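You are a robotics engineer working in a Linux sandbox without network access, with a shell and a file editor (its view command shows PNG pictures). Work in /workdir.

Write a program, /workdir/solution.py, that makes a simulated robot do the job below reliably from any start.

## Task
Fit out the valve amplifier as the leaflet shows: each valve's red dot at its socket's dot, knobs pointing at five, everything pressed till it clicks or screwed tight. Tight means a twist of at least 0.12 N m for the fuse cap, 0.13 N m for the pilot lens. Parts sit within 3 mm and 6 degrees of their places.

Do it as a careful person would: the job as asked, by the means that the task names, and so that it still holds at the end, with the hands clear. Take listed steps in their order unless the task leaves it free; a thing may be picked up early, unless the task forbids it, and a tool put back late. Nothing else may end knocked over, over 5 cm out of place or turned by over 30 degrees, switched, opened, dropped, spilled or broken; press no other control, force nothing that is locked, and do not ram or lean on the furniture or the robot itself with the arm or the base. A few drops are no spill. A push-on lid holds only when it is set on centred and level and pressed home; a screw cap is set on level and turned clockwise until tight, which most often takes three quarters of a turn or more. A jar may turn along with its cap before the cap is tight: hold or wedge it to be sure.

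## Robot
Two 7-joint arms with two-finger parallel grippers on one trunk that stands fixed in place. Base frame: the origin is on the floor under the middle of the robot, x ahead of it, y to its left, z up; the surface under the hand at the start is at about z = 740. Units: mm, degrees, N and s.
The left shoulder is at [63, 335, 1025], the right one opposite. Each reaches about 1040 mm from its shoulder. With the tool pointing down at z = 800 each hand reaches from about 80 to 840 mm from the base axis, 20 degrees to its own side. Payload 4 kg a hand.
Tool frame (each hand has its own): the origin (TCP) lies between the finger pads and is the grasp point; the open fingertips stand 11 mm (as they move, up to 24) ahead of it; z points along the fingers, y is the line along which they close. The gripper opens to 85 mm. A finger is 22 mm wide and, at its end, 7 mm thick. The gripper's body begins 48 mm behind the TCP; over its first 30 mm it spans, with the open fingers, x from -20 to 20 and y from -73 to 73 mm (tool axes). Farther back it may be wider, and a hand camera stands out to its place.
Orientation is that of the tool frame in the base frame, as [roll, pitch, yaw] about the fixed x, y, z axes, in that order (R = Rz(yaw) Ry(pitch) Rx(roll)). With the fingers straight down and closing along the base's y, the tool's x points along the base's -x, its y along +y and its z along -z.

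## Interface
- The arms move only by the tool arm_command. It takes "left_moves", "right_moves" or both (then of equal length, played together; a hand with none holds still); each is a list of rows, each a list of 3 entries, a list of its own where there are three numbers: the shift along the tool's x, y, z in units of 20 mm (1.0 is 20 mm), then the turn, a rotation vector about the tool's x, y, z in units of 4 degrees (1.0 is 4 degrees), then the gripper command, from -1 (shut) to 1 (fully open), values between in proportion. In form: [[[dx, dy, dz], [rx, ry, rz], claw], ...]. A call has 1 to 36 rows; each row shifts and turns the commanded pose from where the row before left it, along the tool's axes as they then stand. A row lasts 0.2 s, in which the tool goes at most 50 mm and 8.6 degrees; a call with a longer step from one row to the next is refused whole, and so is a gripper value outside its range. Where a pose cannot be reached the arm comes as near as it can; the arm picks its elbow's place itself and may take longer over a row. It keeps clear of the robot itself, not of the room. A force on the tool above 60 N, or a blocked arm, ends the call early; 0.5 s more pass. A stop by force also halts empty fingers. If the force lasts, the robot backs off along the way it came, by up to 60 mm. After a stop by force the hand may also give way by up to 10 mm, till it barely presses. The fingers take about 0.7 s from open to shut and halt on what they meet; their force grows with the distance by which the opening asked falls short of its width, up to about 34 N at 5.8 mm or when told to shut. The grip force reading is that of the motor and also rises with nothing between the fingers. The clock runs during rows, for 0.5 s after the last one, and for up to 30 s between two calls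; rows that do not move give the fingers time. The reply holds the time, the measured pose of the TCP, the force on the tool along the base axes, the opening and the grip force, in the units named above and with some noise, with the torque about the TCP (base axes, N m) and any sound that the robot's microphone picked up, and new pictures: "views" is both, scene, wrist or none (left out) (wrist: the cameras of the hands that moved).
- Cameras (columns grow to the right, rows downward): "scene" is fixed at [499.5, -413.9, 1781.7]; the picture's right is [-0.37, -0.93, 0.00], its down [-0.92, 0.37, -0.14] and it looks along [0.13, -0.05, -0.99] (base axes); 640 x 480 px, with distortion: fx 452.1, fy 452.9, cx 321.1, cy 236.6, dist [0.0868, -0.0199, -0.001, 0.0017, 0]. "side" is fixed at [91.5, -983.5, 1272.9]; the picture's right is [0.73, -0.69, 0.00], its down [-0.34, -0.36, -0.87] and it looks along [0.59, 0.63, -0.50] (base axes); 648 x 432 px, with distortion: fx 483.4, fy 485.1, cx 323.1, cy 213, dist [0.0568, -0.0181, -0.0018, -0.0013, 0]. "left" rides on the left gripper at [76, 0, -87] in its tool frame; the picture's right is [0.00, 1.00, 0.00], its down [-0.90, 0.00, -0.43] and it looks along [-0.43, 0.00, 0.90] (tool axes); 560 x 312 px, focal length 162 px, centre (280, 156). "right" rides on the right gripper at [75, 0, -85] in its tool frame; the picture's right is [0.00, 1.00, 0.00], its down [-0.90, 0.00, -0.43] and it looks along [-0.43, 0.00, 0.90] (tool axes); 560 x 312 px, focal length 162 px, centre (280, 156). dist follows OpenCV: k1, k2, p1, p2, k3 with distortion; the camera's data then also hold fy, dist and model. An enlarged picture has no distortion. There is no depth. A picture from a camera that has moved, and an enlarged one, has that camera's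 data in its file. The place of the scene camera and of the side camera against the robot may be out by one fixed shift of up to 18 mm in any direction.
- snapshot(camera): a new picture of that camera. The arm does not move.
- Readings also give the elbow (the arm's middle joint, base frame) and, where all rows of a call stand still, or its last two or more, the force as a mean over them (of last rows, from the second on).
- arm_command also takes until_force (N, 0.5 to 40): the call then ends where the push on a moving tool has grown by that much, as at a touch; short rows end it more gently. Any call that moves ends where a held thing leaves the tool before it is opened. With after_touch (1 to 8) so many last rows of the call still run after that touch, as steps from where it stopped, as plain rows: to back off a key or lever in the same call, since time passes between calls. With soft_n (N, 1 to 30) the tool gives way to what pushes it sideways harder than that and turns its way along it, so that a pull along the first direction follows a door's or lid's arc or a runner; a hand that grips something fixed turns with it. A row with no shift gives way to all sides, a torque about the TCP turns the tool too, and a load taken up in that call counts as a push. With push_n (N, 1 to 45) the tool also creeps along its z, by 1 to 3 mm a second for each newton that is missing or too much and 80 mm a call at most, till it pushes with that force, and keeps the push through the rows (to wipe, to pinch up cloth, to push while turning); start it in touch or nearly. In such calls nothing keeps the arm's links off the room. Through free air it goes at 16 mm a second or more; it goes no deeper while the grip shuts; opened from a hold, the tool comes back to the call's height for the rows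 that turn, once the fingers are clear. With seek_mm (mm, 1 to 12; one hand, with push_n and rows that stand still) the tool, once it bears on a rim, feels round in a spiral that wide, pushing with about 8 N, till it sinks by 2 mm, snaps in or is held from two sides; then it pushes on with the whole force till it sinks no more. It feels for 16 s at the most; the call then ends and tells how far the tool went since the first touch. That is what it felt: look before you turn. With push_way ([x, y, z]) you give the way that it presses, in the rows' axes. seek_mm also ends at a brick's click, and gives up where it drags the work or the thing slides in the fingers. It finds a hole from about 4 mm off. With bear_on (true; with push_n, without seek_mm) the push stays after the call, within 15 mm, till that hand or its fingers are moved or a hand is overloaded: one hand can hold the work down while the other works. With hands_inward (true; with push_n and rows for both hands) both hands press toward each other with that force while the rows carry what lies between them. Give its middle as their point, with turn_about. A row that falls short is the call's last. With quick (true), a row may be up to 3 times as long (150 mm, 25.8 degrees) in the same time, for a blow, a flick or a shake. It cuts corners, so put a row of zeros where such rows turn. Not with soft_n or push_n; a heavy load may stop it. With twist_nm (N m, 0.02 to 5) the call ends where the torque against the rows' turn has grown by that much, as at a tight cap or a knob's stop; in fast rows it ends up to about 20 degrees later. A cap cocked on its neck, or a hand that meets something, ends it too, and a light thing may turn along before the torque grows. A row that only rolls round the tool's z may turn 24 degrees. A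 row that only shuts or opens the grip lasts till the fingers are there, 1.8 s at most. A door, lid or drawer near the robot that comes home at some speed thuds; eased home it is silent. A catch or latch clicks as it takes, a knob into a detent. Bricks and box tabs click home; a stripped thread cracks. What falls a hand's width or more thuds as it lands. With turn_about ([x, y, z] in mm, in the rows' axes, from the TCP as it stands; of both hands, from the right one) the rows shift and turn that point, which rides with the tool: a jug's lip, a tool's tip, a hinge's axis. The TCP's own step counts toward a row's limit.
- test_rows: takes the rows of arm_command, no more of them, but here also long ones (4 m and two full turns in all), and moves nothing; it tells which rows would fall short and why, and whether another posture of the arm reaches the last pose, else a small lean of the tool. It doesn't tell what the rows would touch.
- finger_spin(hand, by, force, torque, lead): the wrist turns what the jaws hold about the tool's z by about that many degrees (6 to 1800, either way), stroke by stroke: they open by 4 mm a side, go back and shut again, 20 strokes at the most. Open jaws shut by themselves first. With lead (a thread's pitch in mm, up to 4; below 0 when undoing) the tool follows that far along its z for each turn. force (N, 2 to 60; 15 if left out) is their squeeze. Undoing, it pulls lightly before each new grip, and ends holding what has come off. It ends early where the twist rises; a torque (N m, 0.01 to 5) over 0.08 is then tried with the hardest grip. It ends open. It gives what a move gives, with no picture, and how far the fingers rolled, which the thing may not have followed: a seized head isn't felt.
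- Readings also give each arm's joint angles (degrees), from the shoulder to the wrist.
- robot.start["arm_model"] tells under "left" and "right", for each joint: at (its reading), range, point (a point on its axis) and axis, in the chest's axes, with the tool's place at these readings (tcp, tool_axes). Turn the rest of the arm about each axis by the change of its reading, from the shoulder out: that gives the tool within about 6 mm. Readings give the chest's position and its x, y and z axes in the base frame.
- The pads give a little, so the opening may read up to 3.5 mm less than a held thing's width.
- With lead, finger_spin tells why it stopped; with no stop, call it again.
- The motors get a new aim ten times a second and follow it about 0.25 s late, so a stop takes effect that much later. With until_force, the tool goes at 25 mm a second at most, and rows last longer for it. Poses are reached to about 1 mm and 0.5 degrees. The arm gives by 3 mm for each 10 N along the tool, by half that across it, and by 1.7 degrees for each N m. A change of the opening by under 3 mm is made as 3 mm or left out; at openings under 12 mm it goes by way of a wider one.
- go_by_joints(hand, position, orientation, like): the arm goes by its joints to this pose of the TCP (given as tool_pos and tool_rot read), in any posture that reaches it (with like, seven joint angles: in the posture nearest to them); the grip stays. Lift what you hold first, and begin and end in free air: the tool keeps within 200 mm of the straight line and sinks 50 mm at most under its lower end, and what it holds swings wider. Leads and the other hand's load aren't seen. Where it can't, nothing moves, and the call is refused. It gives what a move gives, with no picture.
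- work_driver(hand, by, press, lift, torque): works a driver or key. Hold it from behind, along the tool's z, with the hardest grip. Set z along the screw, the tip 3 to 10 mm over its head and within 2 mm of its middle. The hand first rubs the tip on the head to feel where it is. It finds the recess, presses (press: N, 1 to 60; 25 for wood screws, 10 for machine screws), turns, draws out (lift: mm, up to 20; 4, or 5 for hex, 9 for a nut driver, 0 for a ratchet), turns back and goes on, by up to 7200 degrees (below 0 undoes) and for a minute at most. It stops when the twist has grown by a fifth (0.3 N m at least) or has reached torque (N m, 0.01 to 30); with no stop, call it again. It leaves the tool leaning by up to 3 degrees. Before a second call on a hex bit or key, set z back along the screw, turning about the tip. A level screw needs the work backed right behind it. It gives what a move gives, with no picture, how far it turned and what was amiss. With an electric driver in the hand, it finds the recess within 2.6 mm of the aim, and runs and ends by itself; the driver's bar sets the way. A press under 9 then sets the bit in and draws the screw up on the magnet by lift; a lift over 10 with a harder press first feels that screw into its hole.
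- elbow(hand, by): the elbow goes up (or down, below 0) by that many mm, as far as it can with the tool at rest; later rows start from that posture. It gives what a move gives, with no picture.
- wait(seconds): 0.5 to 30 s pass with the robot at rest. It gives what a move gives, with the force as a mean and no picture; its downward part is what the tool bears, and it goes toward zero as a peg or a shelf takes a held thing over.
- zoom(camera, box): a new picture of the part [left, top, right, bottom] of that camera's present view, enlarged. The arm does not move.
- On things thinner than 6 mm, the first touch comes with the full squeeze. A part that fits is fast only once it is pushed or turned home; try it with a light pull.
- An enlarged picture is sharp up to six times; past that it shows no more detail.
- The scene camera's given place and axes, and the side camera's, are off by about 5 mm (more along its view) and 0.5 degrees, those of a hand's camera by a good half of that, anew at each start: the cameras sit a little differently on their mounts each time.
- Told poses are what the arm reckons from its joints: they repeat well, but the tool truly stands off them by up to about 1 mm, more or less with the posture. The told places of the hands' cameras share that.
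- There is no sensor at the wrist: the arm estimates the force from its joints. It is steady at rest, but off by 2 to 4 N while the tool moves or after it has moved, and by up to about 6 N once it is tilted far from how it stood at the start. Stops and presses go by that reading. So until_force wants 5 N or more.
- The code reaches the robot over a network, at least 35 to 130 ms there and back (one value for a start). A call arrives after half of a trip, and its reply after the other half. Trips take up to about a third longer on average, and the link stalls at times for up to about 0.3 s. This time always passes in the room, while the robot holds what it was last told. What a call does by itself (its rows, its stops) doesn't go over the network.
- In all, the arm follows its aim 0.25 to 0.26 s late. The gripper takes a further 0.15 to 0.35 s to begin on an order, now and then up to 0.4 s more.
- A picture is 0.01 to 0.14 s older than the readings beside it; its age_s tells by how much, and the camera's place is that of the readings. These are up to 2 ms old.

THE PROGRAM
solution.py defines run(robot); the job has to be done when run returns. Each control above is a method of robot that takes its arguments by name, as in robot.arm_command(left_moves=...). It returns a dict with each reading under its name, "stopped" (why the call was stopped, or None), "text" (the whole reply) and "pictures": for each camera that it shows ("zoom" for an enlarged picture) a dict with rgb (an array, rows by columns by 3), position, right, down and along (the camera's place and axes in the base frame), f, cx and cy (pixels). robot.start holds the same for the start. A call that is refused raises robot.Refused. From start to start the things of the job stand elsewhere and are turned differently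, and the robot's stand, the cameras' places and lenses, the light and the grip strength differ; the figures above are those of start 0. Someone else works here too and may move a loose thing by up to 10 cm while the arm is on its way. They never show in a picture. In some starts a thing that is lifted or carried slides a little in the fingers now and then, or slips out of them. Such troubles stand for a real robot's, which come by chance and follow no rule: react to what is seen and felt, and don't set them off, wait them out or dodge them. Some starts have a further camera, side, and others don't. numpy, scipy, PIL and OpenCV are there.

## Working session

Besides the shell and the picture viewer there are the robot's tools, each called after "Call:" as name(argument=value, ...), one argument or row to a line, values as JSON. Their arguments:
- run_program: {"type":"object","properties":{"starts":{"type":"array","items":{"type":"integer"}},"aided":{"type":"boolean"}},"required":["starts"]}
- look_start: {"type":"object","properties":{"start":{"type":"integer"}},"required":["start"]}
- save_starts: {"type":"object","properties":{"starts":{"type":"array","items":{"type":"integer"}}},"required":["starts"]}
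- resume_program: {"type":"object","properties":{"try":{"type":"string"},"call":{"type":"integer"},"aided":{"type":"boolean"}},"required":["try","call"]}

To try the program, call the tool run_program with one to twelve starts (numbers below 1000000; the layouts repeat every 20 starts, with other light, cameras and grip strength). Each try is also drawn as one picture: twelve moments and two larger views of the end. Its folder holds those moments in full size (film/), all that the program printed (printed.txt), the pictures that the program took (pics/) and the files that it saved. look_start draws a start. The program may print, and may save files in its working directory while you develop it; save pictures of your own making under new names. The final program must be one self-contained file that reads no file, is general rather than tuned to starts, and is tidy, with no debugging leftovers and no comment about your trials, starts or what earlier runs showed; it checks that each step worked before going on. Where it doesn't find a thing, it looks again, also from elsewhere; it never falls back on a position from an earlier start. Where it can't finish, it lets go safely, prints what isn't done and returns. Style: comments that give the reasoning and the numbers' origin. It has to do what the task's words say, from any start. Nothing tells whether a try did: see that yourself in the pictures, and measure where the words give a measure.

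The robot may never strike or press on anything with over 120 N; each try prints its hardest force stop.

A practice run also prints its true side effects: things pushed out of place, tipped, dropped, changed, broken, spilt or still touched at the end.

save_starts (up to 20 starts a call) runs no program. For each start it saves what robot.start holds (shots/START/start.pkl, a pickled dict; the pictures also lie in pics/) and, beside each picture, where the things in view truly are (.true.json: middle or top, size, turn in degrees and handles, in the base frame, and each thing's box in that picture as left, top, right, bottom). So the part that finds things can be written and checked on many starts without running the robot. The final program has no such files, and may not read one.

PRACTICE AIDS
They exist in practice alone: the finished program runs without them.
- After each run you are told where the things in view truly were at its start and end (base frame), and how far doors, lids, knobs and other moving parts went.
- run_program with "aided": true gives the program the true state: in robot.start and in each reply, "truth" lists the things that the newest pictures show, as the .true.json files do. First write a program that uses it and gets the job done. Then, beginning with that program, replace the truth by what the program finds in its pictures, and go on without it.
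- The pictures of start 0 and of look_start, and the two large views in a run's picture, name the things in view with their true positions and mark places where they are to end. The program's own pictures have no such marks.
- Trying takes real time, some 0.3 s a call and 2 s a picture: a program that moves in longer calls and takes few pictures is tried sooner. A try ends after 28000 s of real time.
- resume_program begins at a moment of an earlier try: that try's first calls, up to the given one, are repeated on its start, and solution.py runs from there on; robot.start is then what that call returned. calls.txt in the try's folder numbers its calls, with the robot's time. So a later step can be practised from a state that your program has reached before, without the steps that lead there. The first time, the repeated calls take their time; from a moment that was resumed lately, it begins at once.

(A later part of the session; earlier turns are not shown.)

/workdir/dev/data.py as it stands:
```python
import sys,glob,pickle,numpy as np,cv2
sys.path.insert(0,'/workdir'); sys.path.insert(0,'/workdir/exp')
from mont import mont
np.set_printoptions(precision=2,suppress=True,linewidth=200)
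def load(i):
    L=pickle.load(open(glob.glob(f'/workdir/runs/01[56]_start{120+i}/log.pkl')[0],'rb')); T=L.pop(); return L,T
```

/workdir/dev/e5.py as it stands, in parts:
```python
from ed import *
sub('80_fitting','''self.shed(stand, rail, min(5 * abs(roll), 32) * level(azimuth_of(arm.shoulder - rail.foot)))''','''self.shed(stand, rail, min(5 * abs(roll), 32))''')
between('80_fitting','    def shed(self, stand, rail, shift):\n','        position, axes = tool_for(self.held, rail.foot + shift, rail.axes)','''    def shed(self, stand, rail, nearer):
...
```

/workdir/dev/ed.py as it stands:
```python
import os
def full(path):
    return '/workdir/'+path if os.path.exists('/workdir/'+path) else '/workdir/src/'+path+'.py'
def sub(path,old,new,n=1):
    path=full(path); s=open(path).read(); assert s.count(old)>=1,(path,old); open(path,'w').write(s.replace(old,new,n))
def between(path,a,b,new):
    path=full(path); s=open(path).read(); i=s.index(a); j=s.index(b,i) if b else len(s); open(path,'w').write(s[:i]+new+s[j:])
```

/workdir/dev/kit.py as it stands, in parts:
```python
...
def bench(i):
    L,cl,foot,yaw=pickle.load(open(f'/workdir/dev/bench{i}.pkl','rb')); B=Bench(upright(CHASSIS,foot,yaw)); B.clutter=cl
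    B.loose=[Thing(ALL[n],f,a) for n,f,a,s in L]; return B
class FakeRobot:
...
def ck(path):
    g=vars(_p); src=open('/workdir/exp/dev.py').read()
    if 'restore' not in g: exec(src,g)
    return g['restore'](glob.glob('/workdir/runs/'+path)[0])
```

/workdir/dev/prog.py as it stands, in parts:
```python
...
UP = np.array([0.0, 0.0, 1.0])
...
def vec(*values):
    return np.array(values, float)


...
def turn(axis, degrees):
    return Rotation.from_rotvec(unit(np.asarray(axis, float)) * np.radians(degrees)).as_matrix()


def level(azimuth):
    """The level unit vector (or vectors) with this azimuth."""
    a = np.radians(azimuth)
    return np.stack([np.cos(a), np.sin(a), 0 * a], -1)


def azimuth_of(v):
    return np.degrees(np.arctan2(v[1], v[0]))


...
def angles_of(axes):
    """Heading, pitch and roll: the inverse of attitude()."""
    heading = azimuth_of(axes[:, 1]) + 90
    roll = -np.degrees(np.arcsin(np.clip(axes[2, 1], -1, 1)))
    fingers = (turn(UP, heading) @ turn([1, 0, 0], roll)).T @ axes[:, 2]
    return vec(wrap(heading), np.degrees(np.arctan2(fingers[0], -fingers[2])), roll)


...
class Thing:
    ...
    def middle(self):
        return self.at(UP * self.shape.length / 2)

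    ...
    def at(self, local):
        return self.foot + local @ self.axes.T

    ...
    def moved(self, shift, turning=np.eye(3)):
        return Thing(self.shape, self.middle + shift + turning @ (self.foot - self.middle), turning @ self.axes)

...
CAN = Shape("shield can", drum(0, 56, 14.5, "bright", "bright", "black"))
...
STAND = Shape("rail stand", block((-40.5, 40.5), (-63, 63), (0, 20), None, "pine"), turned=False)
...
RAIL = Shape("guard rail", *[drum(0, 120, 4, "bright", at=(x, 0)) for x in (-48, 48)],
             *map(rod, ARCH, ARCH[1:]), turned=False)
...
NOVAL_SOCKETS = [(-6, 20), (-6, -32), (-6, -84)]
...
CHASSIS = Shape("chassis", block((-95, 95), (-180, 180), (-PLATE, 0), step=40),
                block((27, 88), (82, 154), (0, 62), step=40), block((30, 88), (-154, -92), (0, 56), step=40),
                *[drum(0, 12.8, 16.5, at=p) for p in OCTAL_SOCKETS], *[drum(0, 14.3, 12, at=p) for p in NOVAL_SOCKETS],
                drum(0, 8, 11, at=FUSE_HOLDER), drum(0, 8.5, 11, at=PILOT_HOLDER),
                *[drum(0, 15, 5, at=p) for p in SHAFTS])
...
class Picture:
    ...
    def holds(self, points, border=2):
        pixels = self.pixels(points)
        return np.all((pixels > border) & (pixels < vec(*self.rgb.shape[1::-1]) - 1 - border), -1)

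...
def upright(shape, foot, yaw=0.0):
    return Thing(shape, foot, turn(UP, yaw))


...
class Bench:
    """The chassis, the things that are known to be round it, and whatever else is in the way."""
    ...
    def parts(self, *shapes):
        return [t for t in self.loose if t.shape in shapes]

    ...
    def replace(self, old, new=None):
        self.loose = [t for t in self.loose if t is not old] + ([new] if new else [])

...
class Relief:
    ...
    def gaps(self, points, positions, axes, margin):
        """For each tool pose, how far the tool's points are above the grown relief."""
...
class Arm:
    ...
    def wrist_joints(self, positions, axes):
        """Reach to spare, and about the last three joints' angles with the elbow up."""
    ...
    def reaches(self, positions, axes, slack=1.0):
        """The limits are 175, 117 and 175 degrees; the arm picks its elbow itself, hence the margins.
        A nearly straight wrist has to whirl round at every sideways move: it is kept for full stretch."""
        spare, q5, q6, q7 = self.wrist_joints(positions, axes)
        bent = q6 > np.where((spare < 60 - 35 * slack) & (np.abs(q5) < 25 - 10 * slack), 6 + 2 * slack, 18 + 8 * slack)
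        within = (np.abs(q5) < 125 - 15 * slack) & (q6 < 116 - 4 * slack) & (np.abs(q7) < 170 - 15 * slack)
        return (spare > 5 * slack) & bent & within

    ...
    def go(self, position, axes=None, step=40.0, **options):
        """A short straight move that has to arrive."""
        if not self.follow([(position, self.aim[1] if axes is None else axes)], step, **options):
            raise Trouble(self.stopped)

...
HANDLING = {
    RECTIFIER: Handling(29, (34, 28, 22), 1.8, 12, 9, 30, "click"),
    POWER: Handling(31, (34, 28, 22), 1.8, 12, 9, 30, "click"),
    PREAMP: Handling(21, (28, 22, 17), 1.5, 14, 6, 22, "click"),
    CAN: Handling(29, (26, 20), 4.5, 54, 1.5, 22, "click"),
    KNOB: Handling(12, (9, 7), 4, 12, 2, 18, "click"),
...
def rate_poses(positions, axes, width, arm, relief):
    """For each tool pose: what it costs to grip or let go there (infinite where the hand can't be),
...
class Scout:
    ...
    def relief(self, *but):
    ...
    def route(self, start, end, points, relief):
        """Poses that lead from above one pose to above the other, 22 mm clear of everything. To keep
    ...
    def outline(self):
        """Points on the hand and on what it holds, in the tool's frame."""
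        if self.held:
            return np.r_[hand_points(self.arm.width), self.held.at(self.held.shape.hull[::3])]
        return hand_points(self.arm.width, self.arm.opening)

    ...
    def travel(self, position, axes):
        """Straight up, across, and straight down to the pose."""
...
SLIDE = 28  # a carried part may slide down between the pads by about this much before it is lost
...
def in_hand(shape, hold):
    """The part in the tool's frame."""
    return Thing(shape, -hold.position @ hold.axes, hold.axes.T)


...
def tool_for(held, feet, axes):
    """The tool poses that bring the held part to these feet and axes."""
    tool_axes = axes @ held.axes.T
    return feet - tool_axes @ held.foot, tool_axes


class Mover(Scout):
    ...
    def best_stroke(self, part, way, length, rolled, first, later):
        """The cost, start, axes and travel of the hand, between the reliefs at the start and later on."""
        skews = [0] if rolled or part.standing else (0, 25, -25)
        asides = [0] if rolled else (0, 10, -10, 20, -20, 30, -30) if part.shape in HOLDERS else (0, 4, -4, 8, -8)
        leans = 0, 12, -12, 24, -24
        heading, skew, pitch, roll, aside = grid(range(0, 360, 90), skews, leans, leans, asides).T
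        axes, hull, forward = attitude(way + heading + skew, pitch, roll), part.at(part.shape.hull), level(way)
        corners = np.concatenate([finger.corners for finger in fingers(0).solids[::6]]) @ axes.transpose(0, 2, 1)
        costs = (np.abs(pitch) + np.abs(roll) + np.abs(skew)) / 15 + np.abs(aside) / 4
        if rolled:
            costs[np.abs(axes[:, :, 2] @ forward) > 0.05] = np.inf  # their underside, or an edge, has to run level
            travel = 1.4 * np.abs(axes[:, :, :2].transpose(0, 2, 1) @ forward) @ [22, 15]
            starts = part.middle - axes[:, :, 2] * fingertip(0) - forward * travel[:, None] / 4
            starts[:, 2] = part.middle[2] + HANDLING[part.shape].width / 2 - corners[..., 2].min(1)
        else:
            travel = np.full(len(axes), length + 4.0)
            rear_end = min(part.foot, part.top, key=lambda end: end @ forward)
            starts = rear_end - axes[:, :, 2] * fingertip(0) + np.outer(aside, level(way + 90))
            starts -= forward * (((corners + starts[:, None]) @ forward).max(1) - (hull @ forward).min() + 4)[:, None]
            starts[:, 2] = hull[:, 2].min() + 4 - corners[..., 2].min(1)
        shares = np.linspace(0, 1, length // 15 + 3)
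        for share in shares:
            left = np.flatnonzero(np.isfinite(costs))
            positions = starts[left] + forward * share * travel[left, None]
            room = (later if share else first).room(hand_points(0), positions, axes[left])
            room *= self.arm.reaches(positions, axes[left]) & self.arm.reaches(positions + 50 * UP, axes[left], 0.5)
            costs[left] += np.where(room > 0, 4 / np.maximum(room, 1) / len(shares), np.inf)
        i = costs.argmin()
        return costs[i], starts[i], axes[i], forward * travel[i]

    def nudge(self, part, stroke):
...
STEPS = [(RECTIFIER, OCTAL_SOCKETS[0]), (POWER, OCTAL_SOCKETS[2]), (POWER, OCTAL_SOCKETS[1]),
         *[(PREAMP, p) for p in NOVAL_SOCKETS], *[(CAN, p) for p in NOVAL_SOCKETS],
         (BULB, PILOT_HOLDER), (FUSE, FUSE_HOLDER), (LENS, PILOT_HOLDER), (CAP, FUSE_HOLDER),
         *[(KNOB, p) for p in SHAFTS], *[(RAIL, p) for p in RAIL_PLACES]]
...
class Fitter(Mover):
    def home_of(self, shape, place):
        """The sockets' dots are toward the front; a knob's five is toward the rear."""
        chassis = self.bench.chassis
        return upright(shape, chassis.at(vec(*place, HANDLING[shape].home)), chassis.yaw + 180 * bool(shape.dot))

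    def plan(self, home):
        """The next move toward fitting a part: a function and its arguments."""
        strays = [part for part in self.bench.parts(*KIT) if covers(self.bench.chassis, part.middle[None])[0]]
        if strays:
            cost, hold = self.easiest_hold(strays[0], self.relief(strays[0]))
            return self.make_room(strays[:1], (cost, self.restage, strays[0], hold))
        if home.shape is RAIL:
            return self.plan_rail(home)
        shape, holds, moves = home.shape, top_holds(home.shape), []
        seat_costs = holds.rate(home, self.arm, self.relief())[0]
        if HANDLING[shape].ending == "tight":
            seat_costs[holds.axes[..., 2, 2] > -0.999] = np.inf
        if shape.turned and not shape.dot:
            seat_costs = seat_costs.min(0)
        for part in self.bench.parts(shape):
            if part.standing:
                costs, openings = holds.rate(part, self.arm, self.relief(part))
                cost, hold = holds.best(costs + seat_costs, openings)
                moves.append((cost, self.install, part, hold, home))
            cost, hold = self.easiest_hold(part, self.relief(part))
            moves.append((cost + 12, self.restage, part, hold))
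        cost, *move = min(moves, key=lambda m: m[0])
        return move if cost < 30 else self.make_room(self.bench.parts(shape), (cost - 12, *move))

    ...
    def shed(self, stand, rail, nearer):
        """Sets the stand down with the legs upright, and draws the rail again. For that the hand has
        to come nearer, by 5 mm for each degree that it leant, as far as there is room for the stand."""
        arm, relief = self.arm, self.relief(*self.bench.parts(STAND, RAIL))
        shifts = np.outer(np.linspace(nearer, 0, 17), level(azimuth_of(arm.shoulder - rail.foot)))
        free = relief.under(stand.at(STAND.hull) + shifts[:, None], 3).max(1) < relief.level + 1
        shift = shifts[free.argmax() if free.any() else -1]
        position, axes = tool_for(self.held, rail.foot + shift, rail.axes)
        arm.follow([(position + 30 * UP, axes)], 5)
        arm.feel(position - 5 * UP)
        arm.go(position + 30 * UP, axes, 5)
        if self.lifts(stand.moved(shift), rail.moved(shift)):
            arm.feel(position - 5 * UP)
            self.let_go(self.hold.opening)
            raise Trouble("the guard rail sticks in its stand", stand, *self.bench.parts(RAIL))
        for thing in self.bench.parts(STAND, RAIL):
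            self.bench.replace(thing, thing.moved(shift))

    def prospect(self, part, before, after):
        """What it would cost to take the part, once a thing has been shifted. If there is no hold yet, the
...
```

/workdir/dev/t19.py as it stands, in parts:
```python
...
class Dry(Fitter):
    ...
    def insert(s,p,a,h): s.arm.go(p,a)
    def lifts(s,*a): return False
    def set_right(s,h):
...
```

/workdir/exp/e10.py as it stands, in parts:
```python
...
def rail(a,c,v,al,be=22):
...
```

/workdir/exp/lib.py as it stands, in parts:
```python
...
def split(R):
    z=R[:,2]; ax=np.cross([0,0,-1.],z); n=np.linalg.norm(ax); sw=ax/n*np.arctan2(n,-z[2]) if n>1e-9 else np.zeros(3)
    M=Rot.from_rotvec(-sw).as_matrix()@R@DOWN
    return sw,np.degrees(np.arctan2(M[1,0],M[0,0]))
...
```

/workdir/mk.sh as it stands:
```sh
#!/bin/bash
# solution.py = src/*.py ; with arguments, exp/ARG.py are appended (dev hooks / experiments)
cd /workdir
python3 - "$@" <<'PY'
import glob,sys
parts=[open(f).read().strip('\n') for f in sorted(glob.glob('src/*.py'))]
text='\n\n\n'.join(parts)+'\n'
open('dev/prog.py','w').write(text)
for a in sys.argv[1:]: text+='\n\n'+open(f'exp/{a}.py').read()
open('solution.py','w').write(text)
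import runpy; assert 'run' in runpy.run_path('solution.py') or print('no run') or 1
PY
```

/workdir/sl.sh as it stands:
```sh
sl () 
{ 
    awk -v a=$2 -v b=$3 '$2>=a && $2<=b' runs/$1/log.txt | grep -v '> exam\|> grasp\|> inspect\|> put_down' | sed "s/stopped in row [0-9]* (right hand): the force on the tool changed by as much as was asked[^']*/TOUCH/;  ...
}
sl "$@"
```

```bash
cd /workdir; ls runs/076_start336/ck_* | tr '\n' ' '; W=220 ./sl.sh 076_start336 380 433 | grep -v elbow; echo; W=220 ./sl.sh 076_start335 660 750 | head -50; awk '$1>=675 && $1<=700' runs/076_start335/elbow.txt
```

```text
runs/076_start336/ck_127.pkl runs/076_start336/ck_144.pkl runs/076_start336/ck_203.pkl runs/076_start336/ck_244.pkl runs/076_start336/ck_260.pkl runs/076_start336/ck_322.pkl runs/076_start336/ck_337.pkl runs/076_start336/ck_386.pkl runs/076_start336/ck_428.pkl 380 {push_n: 22, soft_n: 2} [734. -575.7 847.4] F [-1.7 2.3 21.3] w 20.4 [heard: snap]
386 < inspect preamp [736.3 -574.8 822.7] yaw179.3
386 < install True
386 > fit_part shield can [736.1 -471. 825.8] yaw0.0
386 > restage shield can [744.7 -125.9 754.3] L128 s1.35 ([-16.7 0. 38.8], A[0. 62. 0.], 29.00, 49.00)
396 < examine shield can [744.7 -125.7 754.3] L129 s1.38
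400 {until_force: 8} [738.3 -117.4 771.2] F [1. 2. -0.2] w 49.2 []
405 {until_force: 5} [447.7 -563.4 777.3] F [-2.8 -0.4 0.4] w 28.4 [TOUCH]
412 < examine shield can [448.8 -548.8 767.8] yaw90.0 s1.25
412 > install shield can [448.8 -548.8 767.8] yaw90.0 s1.25 ([0. 0. 53.9], A[-120. 0. 0.], 29, 49.00) shield can [736.1 -471. 825.8] yaw0.0
417 {until_force: 8} [448.7 -549.1 793.4] F [0.3 0.7 -0.3] w 49.2 []
420 {until_force: 8} [735.9 -471.2 909.1] F [-0.4 1. -1.1] w 28.4 []
421 {until_force: 6.0} [736.5 -471.2 853.6] F [0.2 0. 1.1] w 28.4 [TOUCH]
422 {push_n: 22, soft_n: 2} [736.2 -470.9 851.] F [-0.9 0.4 20.9] w 28.4 [heard: snap]
428 < inspect shield can [736.1 -471. 825.8] yaw0.0
428 < install True
428 > fit_part shield can [736.1 -523. 825.8] yaw0.0
428 > restage shield can [604.2 -322.6 754.3] L52 s0.97 ([-19.5 5.2 28.7], A[-15. 70. -0.], 29.00, 41.00)
433 {until_force: 8} [600.3 -319.2 773.3] F [0.6 1.4 -0.6] w 41.2 []

661 {until_force: 8} [676. -590.7 850.5] F [-0.5 0.2 0.7] w 12.0 []
662 {until_force: 6.0} [676.6 -590.3 837.5] F [-0.9 1.5 1.8] w 12.0 [TOUCH]
663 {push_n: 18, soft_n: 2} [676.7 -589.8 835.9] F [-1.8 1.8 16.6] w 12.0 [heard: snap]
669 < inspect knob [675.9 -590.4 807.4] yaw-0.6
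669 < install True
669 > fit_part guard rail [741.2 -657.2 843.3] yaw0.1
671 < examine guard rail [845.3 -220. 813.3] yaw-87.8 s1.26
673 < examine guard rail [797. -221.9 813.3] yaw-88.3 s1.30
673 > install guard rail [797. -221.9 813.3] yaw-88.3 s1.30 ([3. -1.3 145.1], A[-180. 18. -8.], 9.50, 29.50) guard rail [741.2 -657.2 843.3] yaw0.1
678 {until_force: 8} [795.7 -224.9 888.] F [0.2 0.8 0.4] w 29.6 []
684 {until_force: 6.0} [775.2 -228.7 888.3] F [-0.2 0.9 1.6] w 8.0 [TOUCH]
687 > untwist
689 ! install the arm does not get there
689 > recover the arm does not get there
692 elbow {hand: right, by: 300} [448.7 -570.3 931.] F [0.5 0.9 -0.9] w 8.0 [right hand out of reach, approached as far as the arm can: row 1]
694 {until_force: 5} [447.7 -569.6 884.] F [0.4 0.4 1.] w 8.0 [TOUCH]
699 < examine guard rail [450.1 -568.9 809.3] yaw14.6 s0.90
701 < examine guard rail [830.3 -223.4 813.3] yaw-88.3 s1.41
703 < examine guard rail [446.2 -570.1 809.3] yaw15.1 s1.03
703 > install guard rail [446.2 -570.1 809.3] yaw15.1 s1.03 ([-3. 0. 145.2], A[0. 18. 0.], 9.50, 29.50) guard rail [741.2 -657.2 843.3] yaw0.1
708 {until_force: 8} [443.1 -571. 885.] F [0.7 -0.3 0.8] w 29.6 []
714 {until_force: 8} [737.6 -657. 944.1] F [-0.6 0.1 -0.1] w 8.0 []
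715 {until_force: 6.0} [738.1 -656.7 919.2] F [1.9 -0.1 4.5] w 8.0 []
716 {until_force: 6.0} [738.1 -656.6 919.2] F [1.8 -0.1 5.7] w 8.0 []
717 {push_n: 20, soft_n: 2} [738.3 -659.1 919.2] F [-0.3 0.6 18.7] w 8.0 []
723 < inspect guard rail [740.6 -657.3 843.3] yaw-0.1
723 < install True
723 > fit_part guard rail [740.4 -323.2 843.3] yaw0.1
726 < examine guard rail [830.4 -225.8 813.3] yaw-88.8 s1.39
726 > install guard rail [830.4 -225.8 813.3] yaw-88.8 s1.39 ([1.7 -2.3 145.2], A[-180. 10. -14.], 9.50, 29.50) guard rail [740.4 -323.2 843.3] yaw0.1
731 {until_force: 8} [827.5 -227. 888.3] F [-0.9 -0.6 0.9] w 29.6 []
737 {until_force: 8} [739.2 -323.7 943.8] F [0.2 0.5 -0.8] w 8.0 []
738 {until_force: 6.0} [739.2 -323.5 937.1] F [-2.1 0.1 0.4] w 7.6 [TOUCH]
740 {until_force: 6.0} [740. -322.2 938.5] F [0. 0.4 0.8] w 7.6 [TOUCH]
742 {until_force: 6.0} [738.3 -322.3 929.2] F [-0.3 0.5 -0.3] w 7.6 []
743 {until_force: 6.0} [739.2 -323.2 918.9] F [-0.4 0.1 1.] w 7.6 [TOUCH]
744 {push_n: 20, soft_n: 2} [738.7 -322.8 918.5] F [-1.9 -0.1 19.3] w 7.6 []
750 < inspect guard rail [741.1 -323.4 843.3] yaw0.0
750 < install True
675 arm_command 791.1 -225.2 928.8 91.7 17.9 -8.1 441.0 -359.9 1201.1 -3.6 65.6 -24.5 23.2 4.9 84.0 87.5
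676 arm_command 791.3 -225.0 920.4 91.6 17.9 -8.1 440.9 -360.9 1200.9 -3.8 65.6 -24.5 24.8 4.8 82.4 87.6
678 arm_command 795.7 -224.9 888.0 91.6 17.9 -8.1 445.9 -364.0 1190.0 -4.1 67.3 -24.4 27.1 4.9 78.6 88.3
679 arm_command 795.0 -224.7 887.6 91.7 17.9 -7.8 446.1 -363.0 1188.1 -4.1 67.5 -24.3 26.7 4.9 79.1 88.3
680 arm_command 795.7 -225.0 917.6 91.7 17.9 -7.9 446.0 -356.9 1190.0 -3.1 67.2 -24.2 21.4 4.8 84.2 87.9
681 arm_command 773.9 -225.6 918.1 91.7 17.9 -7.9 426.0 -373.0 1228.0 -5.7 61.5 -24.9 34.8 4.4 77.0 87.3
683 arm_command 773.7 -227.9 916.9 91.7 18.0 -1.0 464.9 -335.0 1137.0 0.1 74.8 -22.0 2.2 3.4 101.7 86.9
684 arm_command 775.2 -228.7 888.3 91.8 18.2 -0.9 462.0 -313.9 1150.0 3.1 72.3 29.1 12.8 -46.2 96.8 92.9
685 arm_command 774.2 -227.8 917.2 91.6 18.0 -1.1 466.0 -329.1 1136.9 1.1 74.0 36.0 2.0 -54.2 103.1 87.5
687 arm_command 774.2 -227.8 917.1 91.6 18.0 -1.1 466.0 -329.1 1136.9 1.1 74.0 36.0 2.0 -54.2 103.1 87.5
688 arm_command 772.8 -228.2 927.9 90.7 18.0 -1.1 464.0 -328.9 1143.0 1.1 73.1 35.8 2.1 -54.1 103.6 86.4
689 arm_command 771.4 -228.4 938.4 90.6 18.0 -1.4 462.1 -327.8 1150.1 1.2 72.2 36.7 2.3 -54.9 104.0 86.2
690 arm_command 465.9 -551.6 931.3 -151.0 17.9 -1.0 431.9 -221.0 1189.9 18.2 66.0 95.5 83.4 -48.7 96.0 -80.7
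691 arm_command 448.3 -569.8 931.2 -164.9 18.0 -0.6 443.0 -252.2 1181.1 13.3 67.3 96.7 82.3 -49.9 100.1 -89.7
692 elbow 448.7 -570.3 931.0 -164.9 17.9 -0.7 312.8 -378.3 1358.1 -9.4 37.3 26.1 81.1 -2.9 77.4 -131.4
693 arm_command 448.7 -569.9 912.0 -164.9 17.9 -0.7 317.9 -382.9 1353.2 -10.3 38.4 24.5 82.7 -2.5 74.6 -132.2
694 arm_command 447.7 -569.6 884.0 -164.9 18.0 -0.7 329.0 -385.0 1344.0 -10.3 40.4 24.4 84.8 -3.3 70.7 -132.3
695 arm_command 447.7 -569.7 884.0 -164.9 18.0 -0.7 329.0 -385.0 1344.0 -10.3 40.4 24.4 84.8 -3.3 70.7 -132.3
696 arm_command 447.7 -569.6 884.0 -164.9 18.0 -0.7 329.0 -385.0 1344.0 -10.3 40.4 24.4 84.8 -3.3 70.7 -132.3
697 arm_command 448.5 -569.4 912.4 -164.9 18.0 -0.7 318.0 -381.0 1353.0 -9.9 38.4 25.0 82.7 -2.8 74.7 -132.0
698 arm_command 395.6 -570.9 966.3 -0.2 14.9 -0.0 108.1 -408.1 1436.0 -55.0 12.7 -13.9 110.6 -9.4 46.2 47.4
700 arm_command 774.1 -225.0 970.8 -0.3 15.0 -0.0 388.1 -298.1 1286.1 6.5 51.8 -8.5 41.6 10.0 72.3 -13.1
```

```bash
cd /workdir/dev; cat > t60.py <<'E'
from kit import *
J=ck('076_start336/ck_428.pkl'); B=J.bench; arm=J.arm; arm.shunned=[]
old=min(B.parts(CAN),key=lambda t:np.linalg.norm(t.middle[:2]-[604,-322])); part=upright(CAN,vec(447,-546.3,B.level),-120); B.replace(old,part)
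home=J.home_of(CAN,NOVAL_SOCKETS[1]); mv=J.plan(home); print(mv[0].__name__, angles_of(mv[2].axes)); hold=mv[2]
arm.aim=part.at(hold.position),part.axes@hold.axes; arm.position,arm.axes=arm.aim; arm.width=28.4; arm.opening=0
J.held=in_hand(CAN,hold); B.replace(part)
att=np.array([turn(UP,a)@home.axes for a in range(0,360,15)]); P,A=tool_for(J.held,home.foot,att)
costs,op=rate_poses(P,A,hold.width,arm,J.relief())
for p,a,c in zip(P,A,costs):
    if np.isfinite(c):
        e=p+82*UP; r=J.route(arm.aim,(e,a),J.outline(),J.relief())
        print(angles_of(a).round(),round(c,2),np.round(arm.wrist_joints(e,a)),arm.reaches(e,a,0),r and (len(r),r[-1][0]), J.relief().gaps(J.outline(),e[None],a[None],10))
E
python t60.py
```

```text
install [90.  0.  0.]
[105.   0.  -0.] 13.09 [ -1.  -0. 107. 121.] False None [29.]
[120.   0.  -0.] 8.19 [ -1.  -0. 107. 136.] False None [29.]
[135.   0.  -0.] 8.29 [ -1.  -0. 107. 151.] False None [29.]
[-165.    0.   -0.] 5.66 [  -1.   -0.  107. -149.] False None [29.]
[-150.    0.   -0.] 5.03 [  -1.   -0.  107. -134.] False None [29.]
[-135.    0.   -0.] 13.08 [  -1.   -0.  107. -119.] False None [29.]
[-75.   0.  -0.] 12.68 [ -1.  -0. 107. -59.] False None [29.]
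[-60.   0.  -0.] 7.58 [ -1.  -0. 107. -44.] False None [29.]
[-45.   0.  -0.] 7.48 [ -1.  -0. 107. -29.] False None [29.]
[-30.   0.  -0.] 4.23 [ -1.  -0. 107. -14.] False None [29.]
[-15.   0.  -0.] 4.67 [ -1.  -0. 107.   1.] False None [29.]
[ 0.  0. -0.] 4.77 [ -1.  -0. 107.  16.] False None [29.]
[15.  0. -0.] 4.87 [ -1.  -0. 107.  31.] False None [29.]
[30.  0. -0.] 4.44 [ -1.  -0. 107.  46.] False None [29.]
[45.  0. -0.] 12.69 [ -1.  -0. 107.  61.] False None [29.]
```

```bash
cd /workdir/dev; cat > e6.py <<'E'
from ed import *
sub('80_fitting','''        if HANDLING[shape].ending == "tight":
            seat_costs[holds.axes[..., 2, 2] > -0.999] = np.inf
''','''        above = home.at(holds.positions) + UP * (HANDLING[shape].entry + SLIDE)  # where it comes down from
        seat_costs[~self.arm.reaches(above, home.axes @ holds.axes, 0.5)] = np.inf
        if HANDLING[shape].ending == "tight":
            seat_costs[holds.axes[..., 2, 2] > -0.999] = np.inf
''')
sub('80_fitting','''        i = costs.argmin()
        self.travel(positions[i] + UP * (how.entry + SLIDE), axes[i])
''','''        above = positions + UP * (how.entry + SLIDE)
        i = np.where(arm.reaches(above, axes, 0.2), costs, np.inf).argmin()
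        self.travel(above[i], axes[i])
''')
sub('80_fitting','''        shifts = np.outer(np.linspace(nearer, 0, 17), level(azimuth_of(arm.shoulder - rail.foot)))
''','''        inward = level(azimuth_of(arm.shoulder - rail.foot))
        shifts = np.outer(np.linspace(nearer, 0, 17), inward)
''')
sub('80_fitting','''        for thing in self.bench.parts(STAND, RAIL):
            self.bench.replace(thing, thing.moved(shift))
''','''        for thing in self.bench.parts(STAND, RAIL):
            self.bench.replace(thing, thing.moved(shift))
        arm.go(arm.aim[0] + 35 * inward, step=10)  # at full stretch the hand could not rise any farther
''')
E
python e6.py; cd ..; ./mk.sh dev job; cd dev; python t60.py; cat > t61.py <<'E'
from t19 import *
# every install with the chassis misplaced: does a route exist?
import itertools
J=ck('076_start336/ck_428.pkl'); base=J.bench.chassis
for d in [vec(*map(float,a.split(','))) for a in sys.argv[1:]]:
    D=Dry(FakeRobot(16)); D.arm.__class__=DryArm; D.was_lying=False
    B=D.bench=Bench(upright(CHASSIS,vec(740,-490,793.5)+d,0.0)); out=[]
    for shape,place in STEPS:
        home=D.home_of(shape,place)
        if shape is RAIL:
            B.loose=[upright(STAND,vec(820,-220,B.level)+d*[1,1,0],2)]; st=B.loose[0]; B.loose+=[upright(RAIL,st.at(vec(24 if place[1]>0 else -24,0,4)),92)]
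        else: B.loose=[upright(shape,vec(447,-546,B.level),180*bool(shape.dot))]
        try:
            move,*args=D.plan(home); D.note=''; r=move(*args); out.append(shape.name[:4]+D.note.split(' o')[0].replace(' ','').replace('A',''))
        except Trouble as e: out.append('FAIL %s %s'%(shape.name,e)); D.held=None; B.fitted.append(home)
    print(d,*out,flush=True)
E
sed -i 's/    def lifts(s,\*a): return False/    def lifts(s,*a): return False\n    def screw(s,*a): pass/' t19.py
(timeout 280 python t61.py 2,0,0 4,0,2 6,-3,3 > /tmp/d1.txt 2>&1 &) ; timeout 280 python t61.py 0,0,0 -3,2,-2 3,-2,1 > /tmp/d2.txt 2>&1; sleep 8; cat /tmp/d1.txt /tmp/d2.txt
```

```text
install [135.   8.   0.]
[-75.   8.  -0.] 12.71 [ 21.   7.  88. -62.] True (14, array([ 735.6, -521.2,  933.6])) [29.]
[-60.   8.  -0.] 7.61 [ 30.   6.  83. -47.] True (12, array([ 735.1, -521.4,  933.6])) [29.]
[-45.   8.  -0.] 4.88 [ 37.   4.  80. -31.] True (12, array([ 734.7, -521.7,  933.6])) [29.]
[-30.   8.  -0.] 5.72 [ 42.   2.  78. -15.] True (12, array([ 734.4, -522.1,  933.6])) [29.]
[-15.   8.  -0.] 5.63 [43. -0. 77.  1.] True (12, array([ 734.2, -522.5,  933.6])) [29.]
[ 0.  8. -0.] 4.79 [41. -2. 78. 17.] True (12, array([ 734.1, -523. ,  933.6])) [29.]
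[15.  8. -0.] 4.9 [36. -4. 80. 33.] True (12, array([ 734.2, -523.5,  933.6])) [29.]
[30.  8. -0.] 4.47 [29. -6. 84. 49.] True (12, array([ 734.4, -524. ,  933.6])) [29.]
[45.  8. -0.] 4.57 [20. -7. 89. 64.] True (12, array([ 734.7, -524.4,  933.6])) [29.]
[2. 0. 0.] rect[22.12.0.] powe[22.20.-0.] powe[112.-34.-0.] prea[-23.0.-0.] prea[-23.0.-0.] prea[22.8.0.] shie[-15.0.-0.] shie[30.8.-0.] shie[30.8.-0.] pilo[-0.0.-0.] fuse[-0.0.-0.] pilo[-0.0.-0.] fuse[-0.0.-0.] knob[0.0.-0.] knob[0.0.-0.] knob[0.0.-0.] guar[0.18.-1.] guar[0.10.-1.]
[4. 0. 2.] rect[22.12.0.] powe[22.20.-0.] powe[112.-34.-0.] prea[-23.0.-0.] prea[-23.0.-0.] prea[22.8.0.] shie[-15.0.-0.] shie[30.8.-0.] shie[30.8.-0.] pilo[-0.0.-0.] fuse[-0.0.-0.] pilo[-0.0.-0.] fuse[-0.0.-0.] knob[0.0.-0.] knob[0.0.-0.] knob[0.0.-0.] guar[0.18.-1.] guar[0.10.-1.]
[0. 0. 0.] rect[22.12.0.] powe[22.16.-0.] powe[112.-34.-0.] prea[-23.0.-0.] prea[-23.0.-0.] prea[22.8.0.] shie[-15.0.-0.] shie[30.8.-0.] shie[-135.-8.-0.] pilo[-0.0.-0.] fuse[-0.0.-0.] pilo[-0.0.-0.] fuse[-0.0.-0.] knob[0.0.-0.] knob[0.0.-0.] knob[0.0.-0.] guar[0.18.-1.] guar[0.10.-1.]
```

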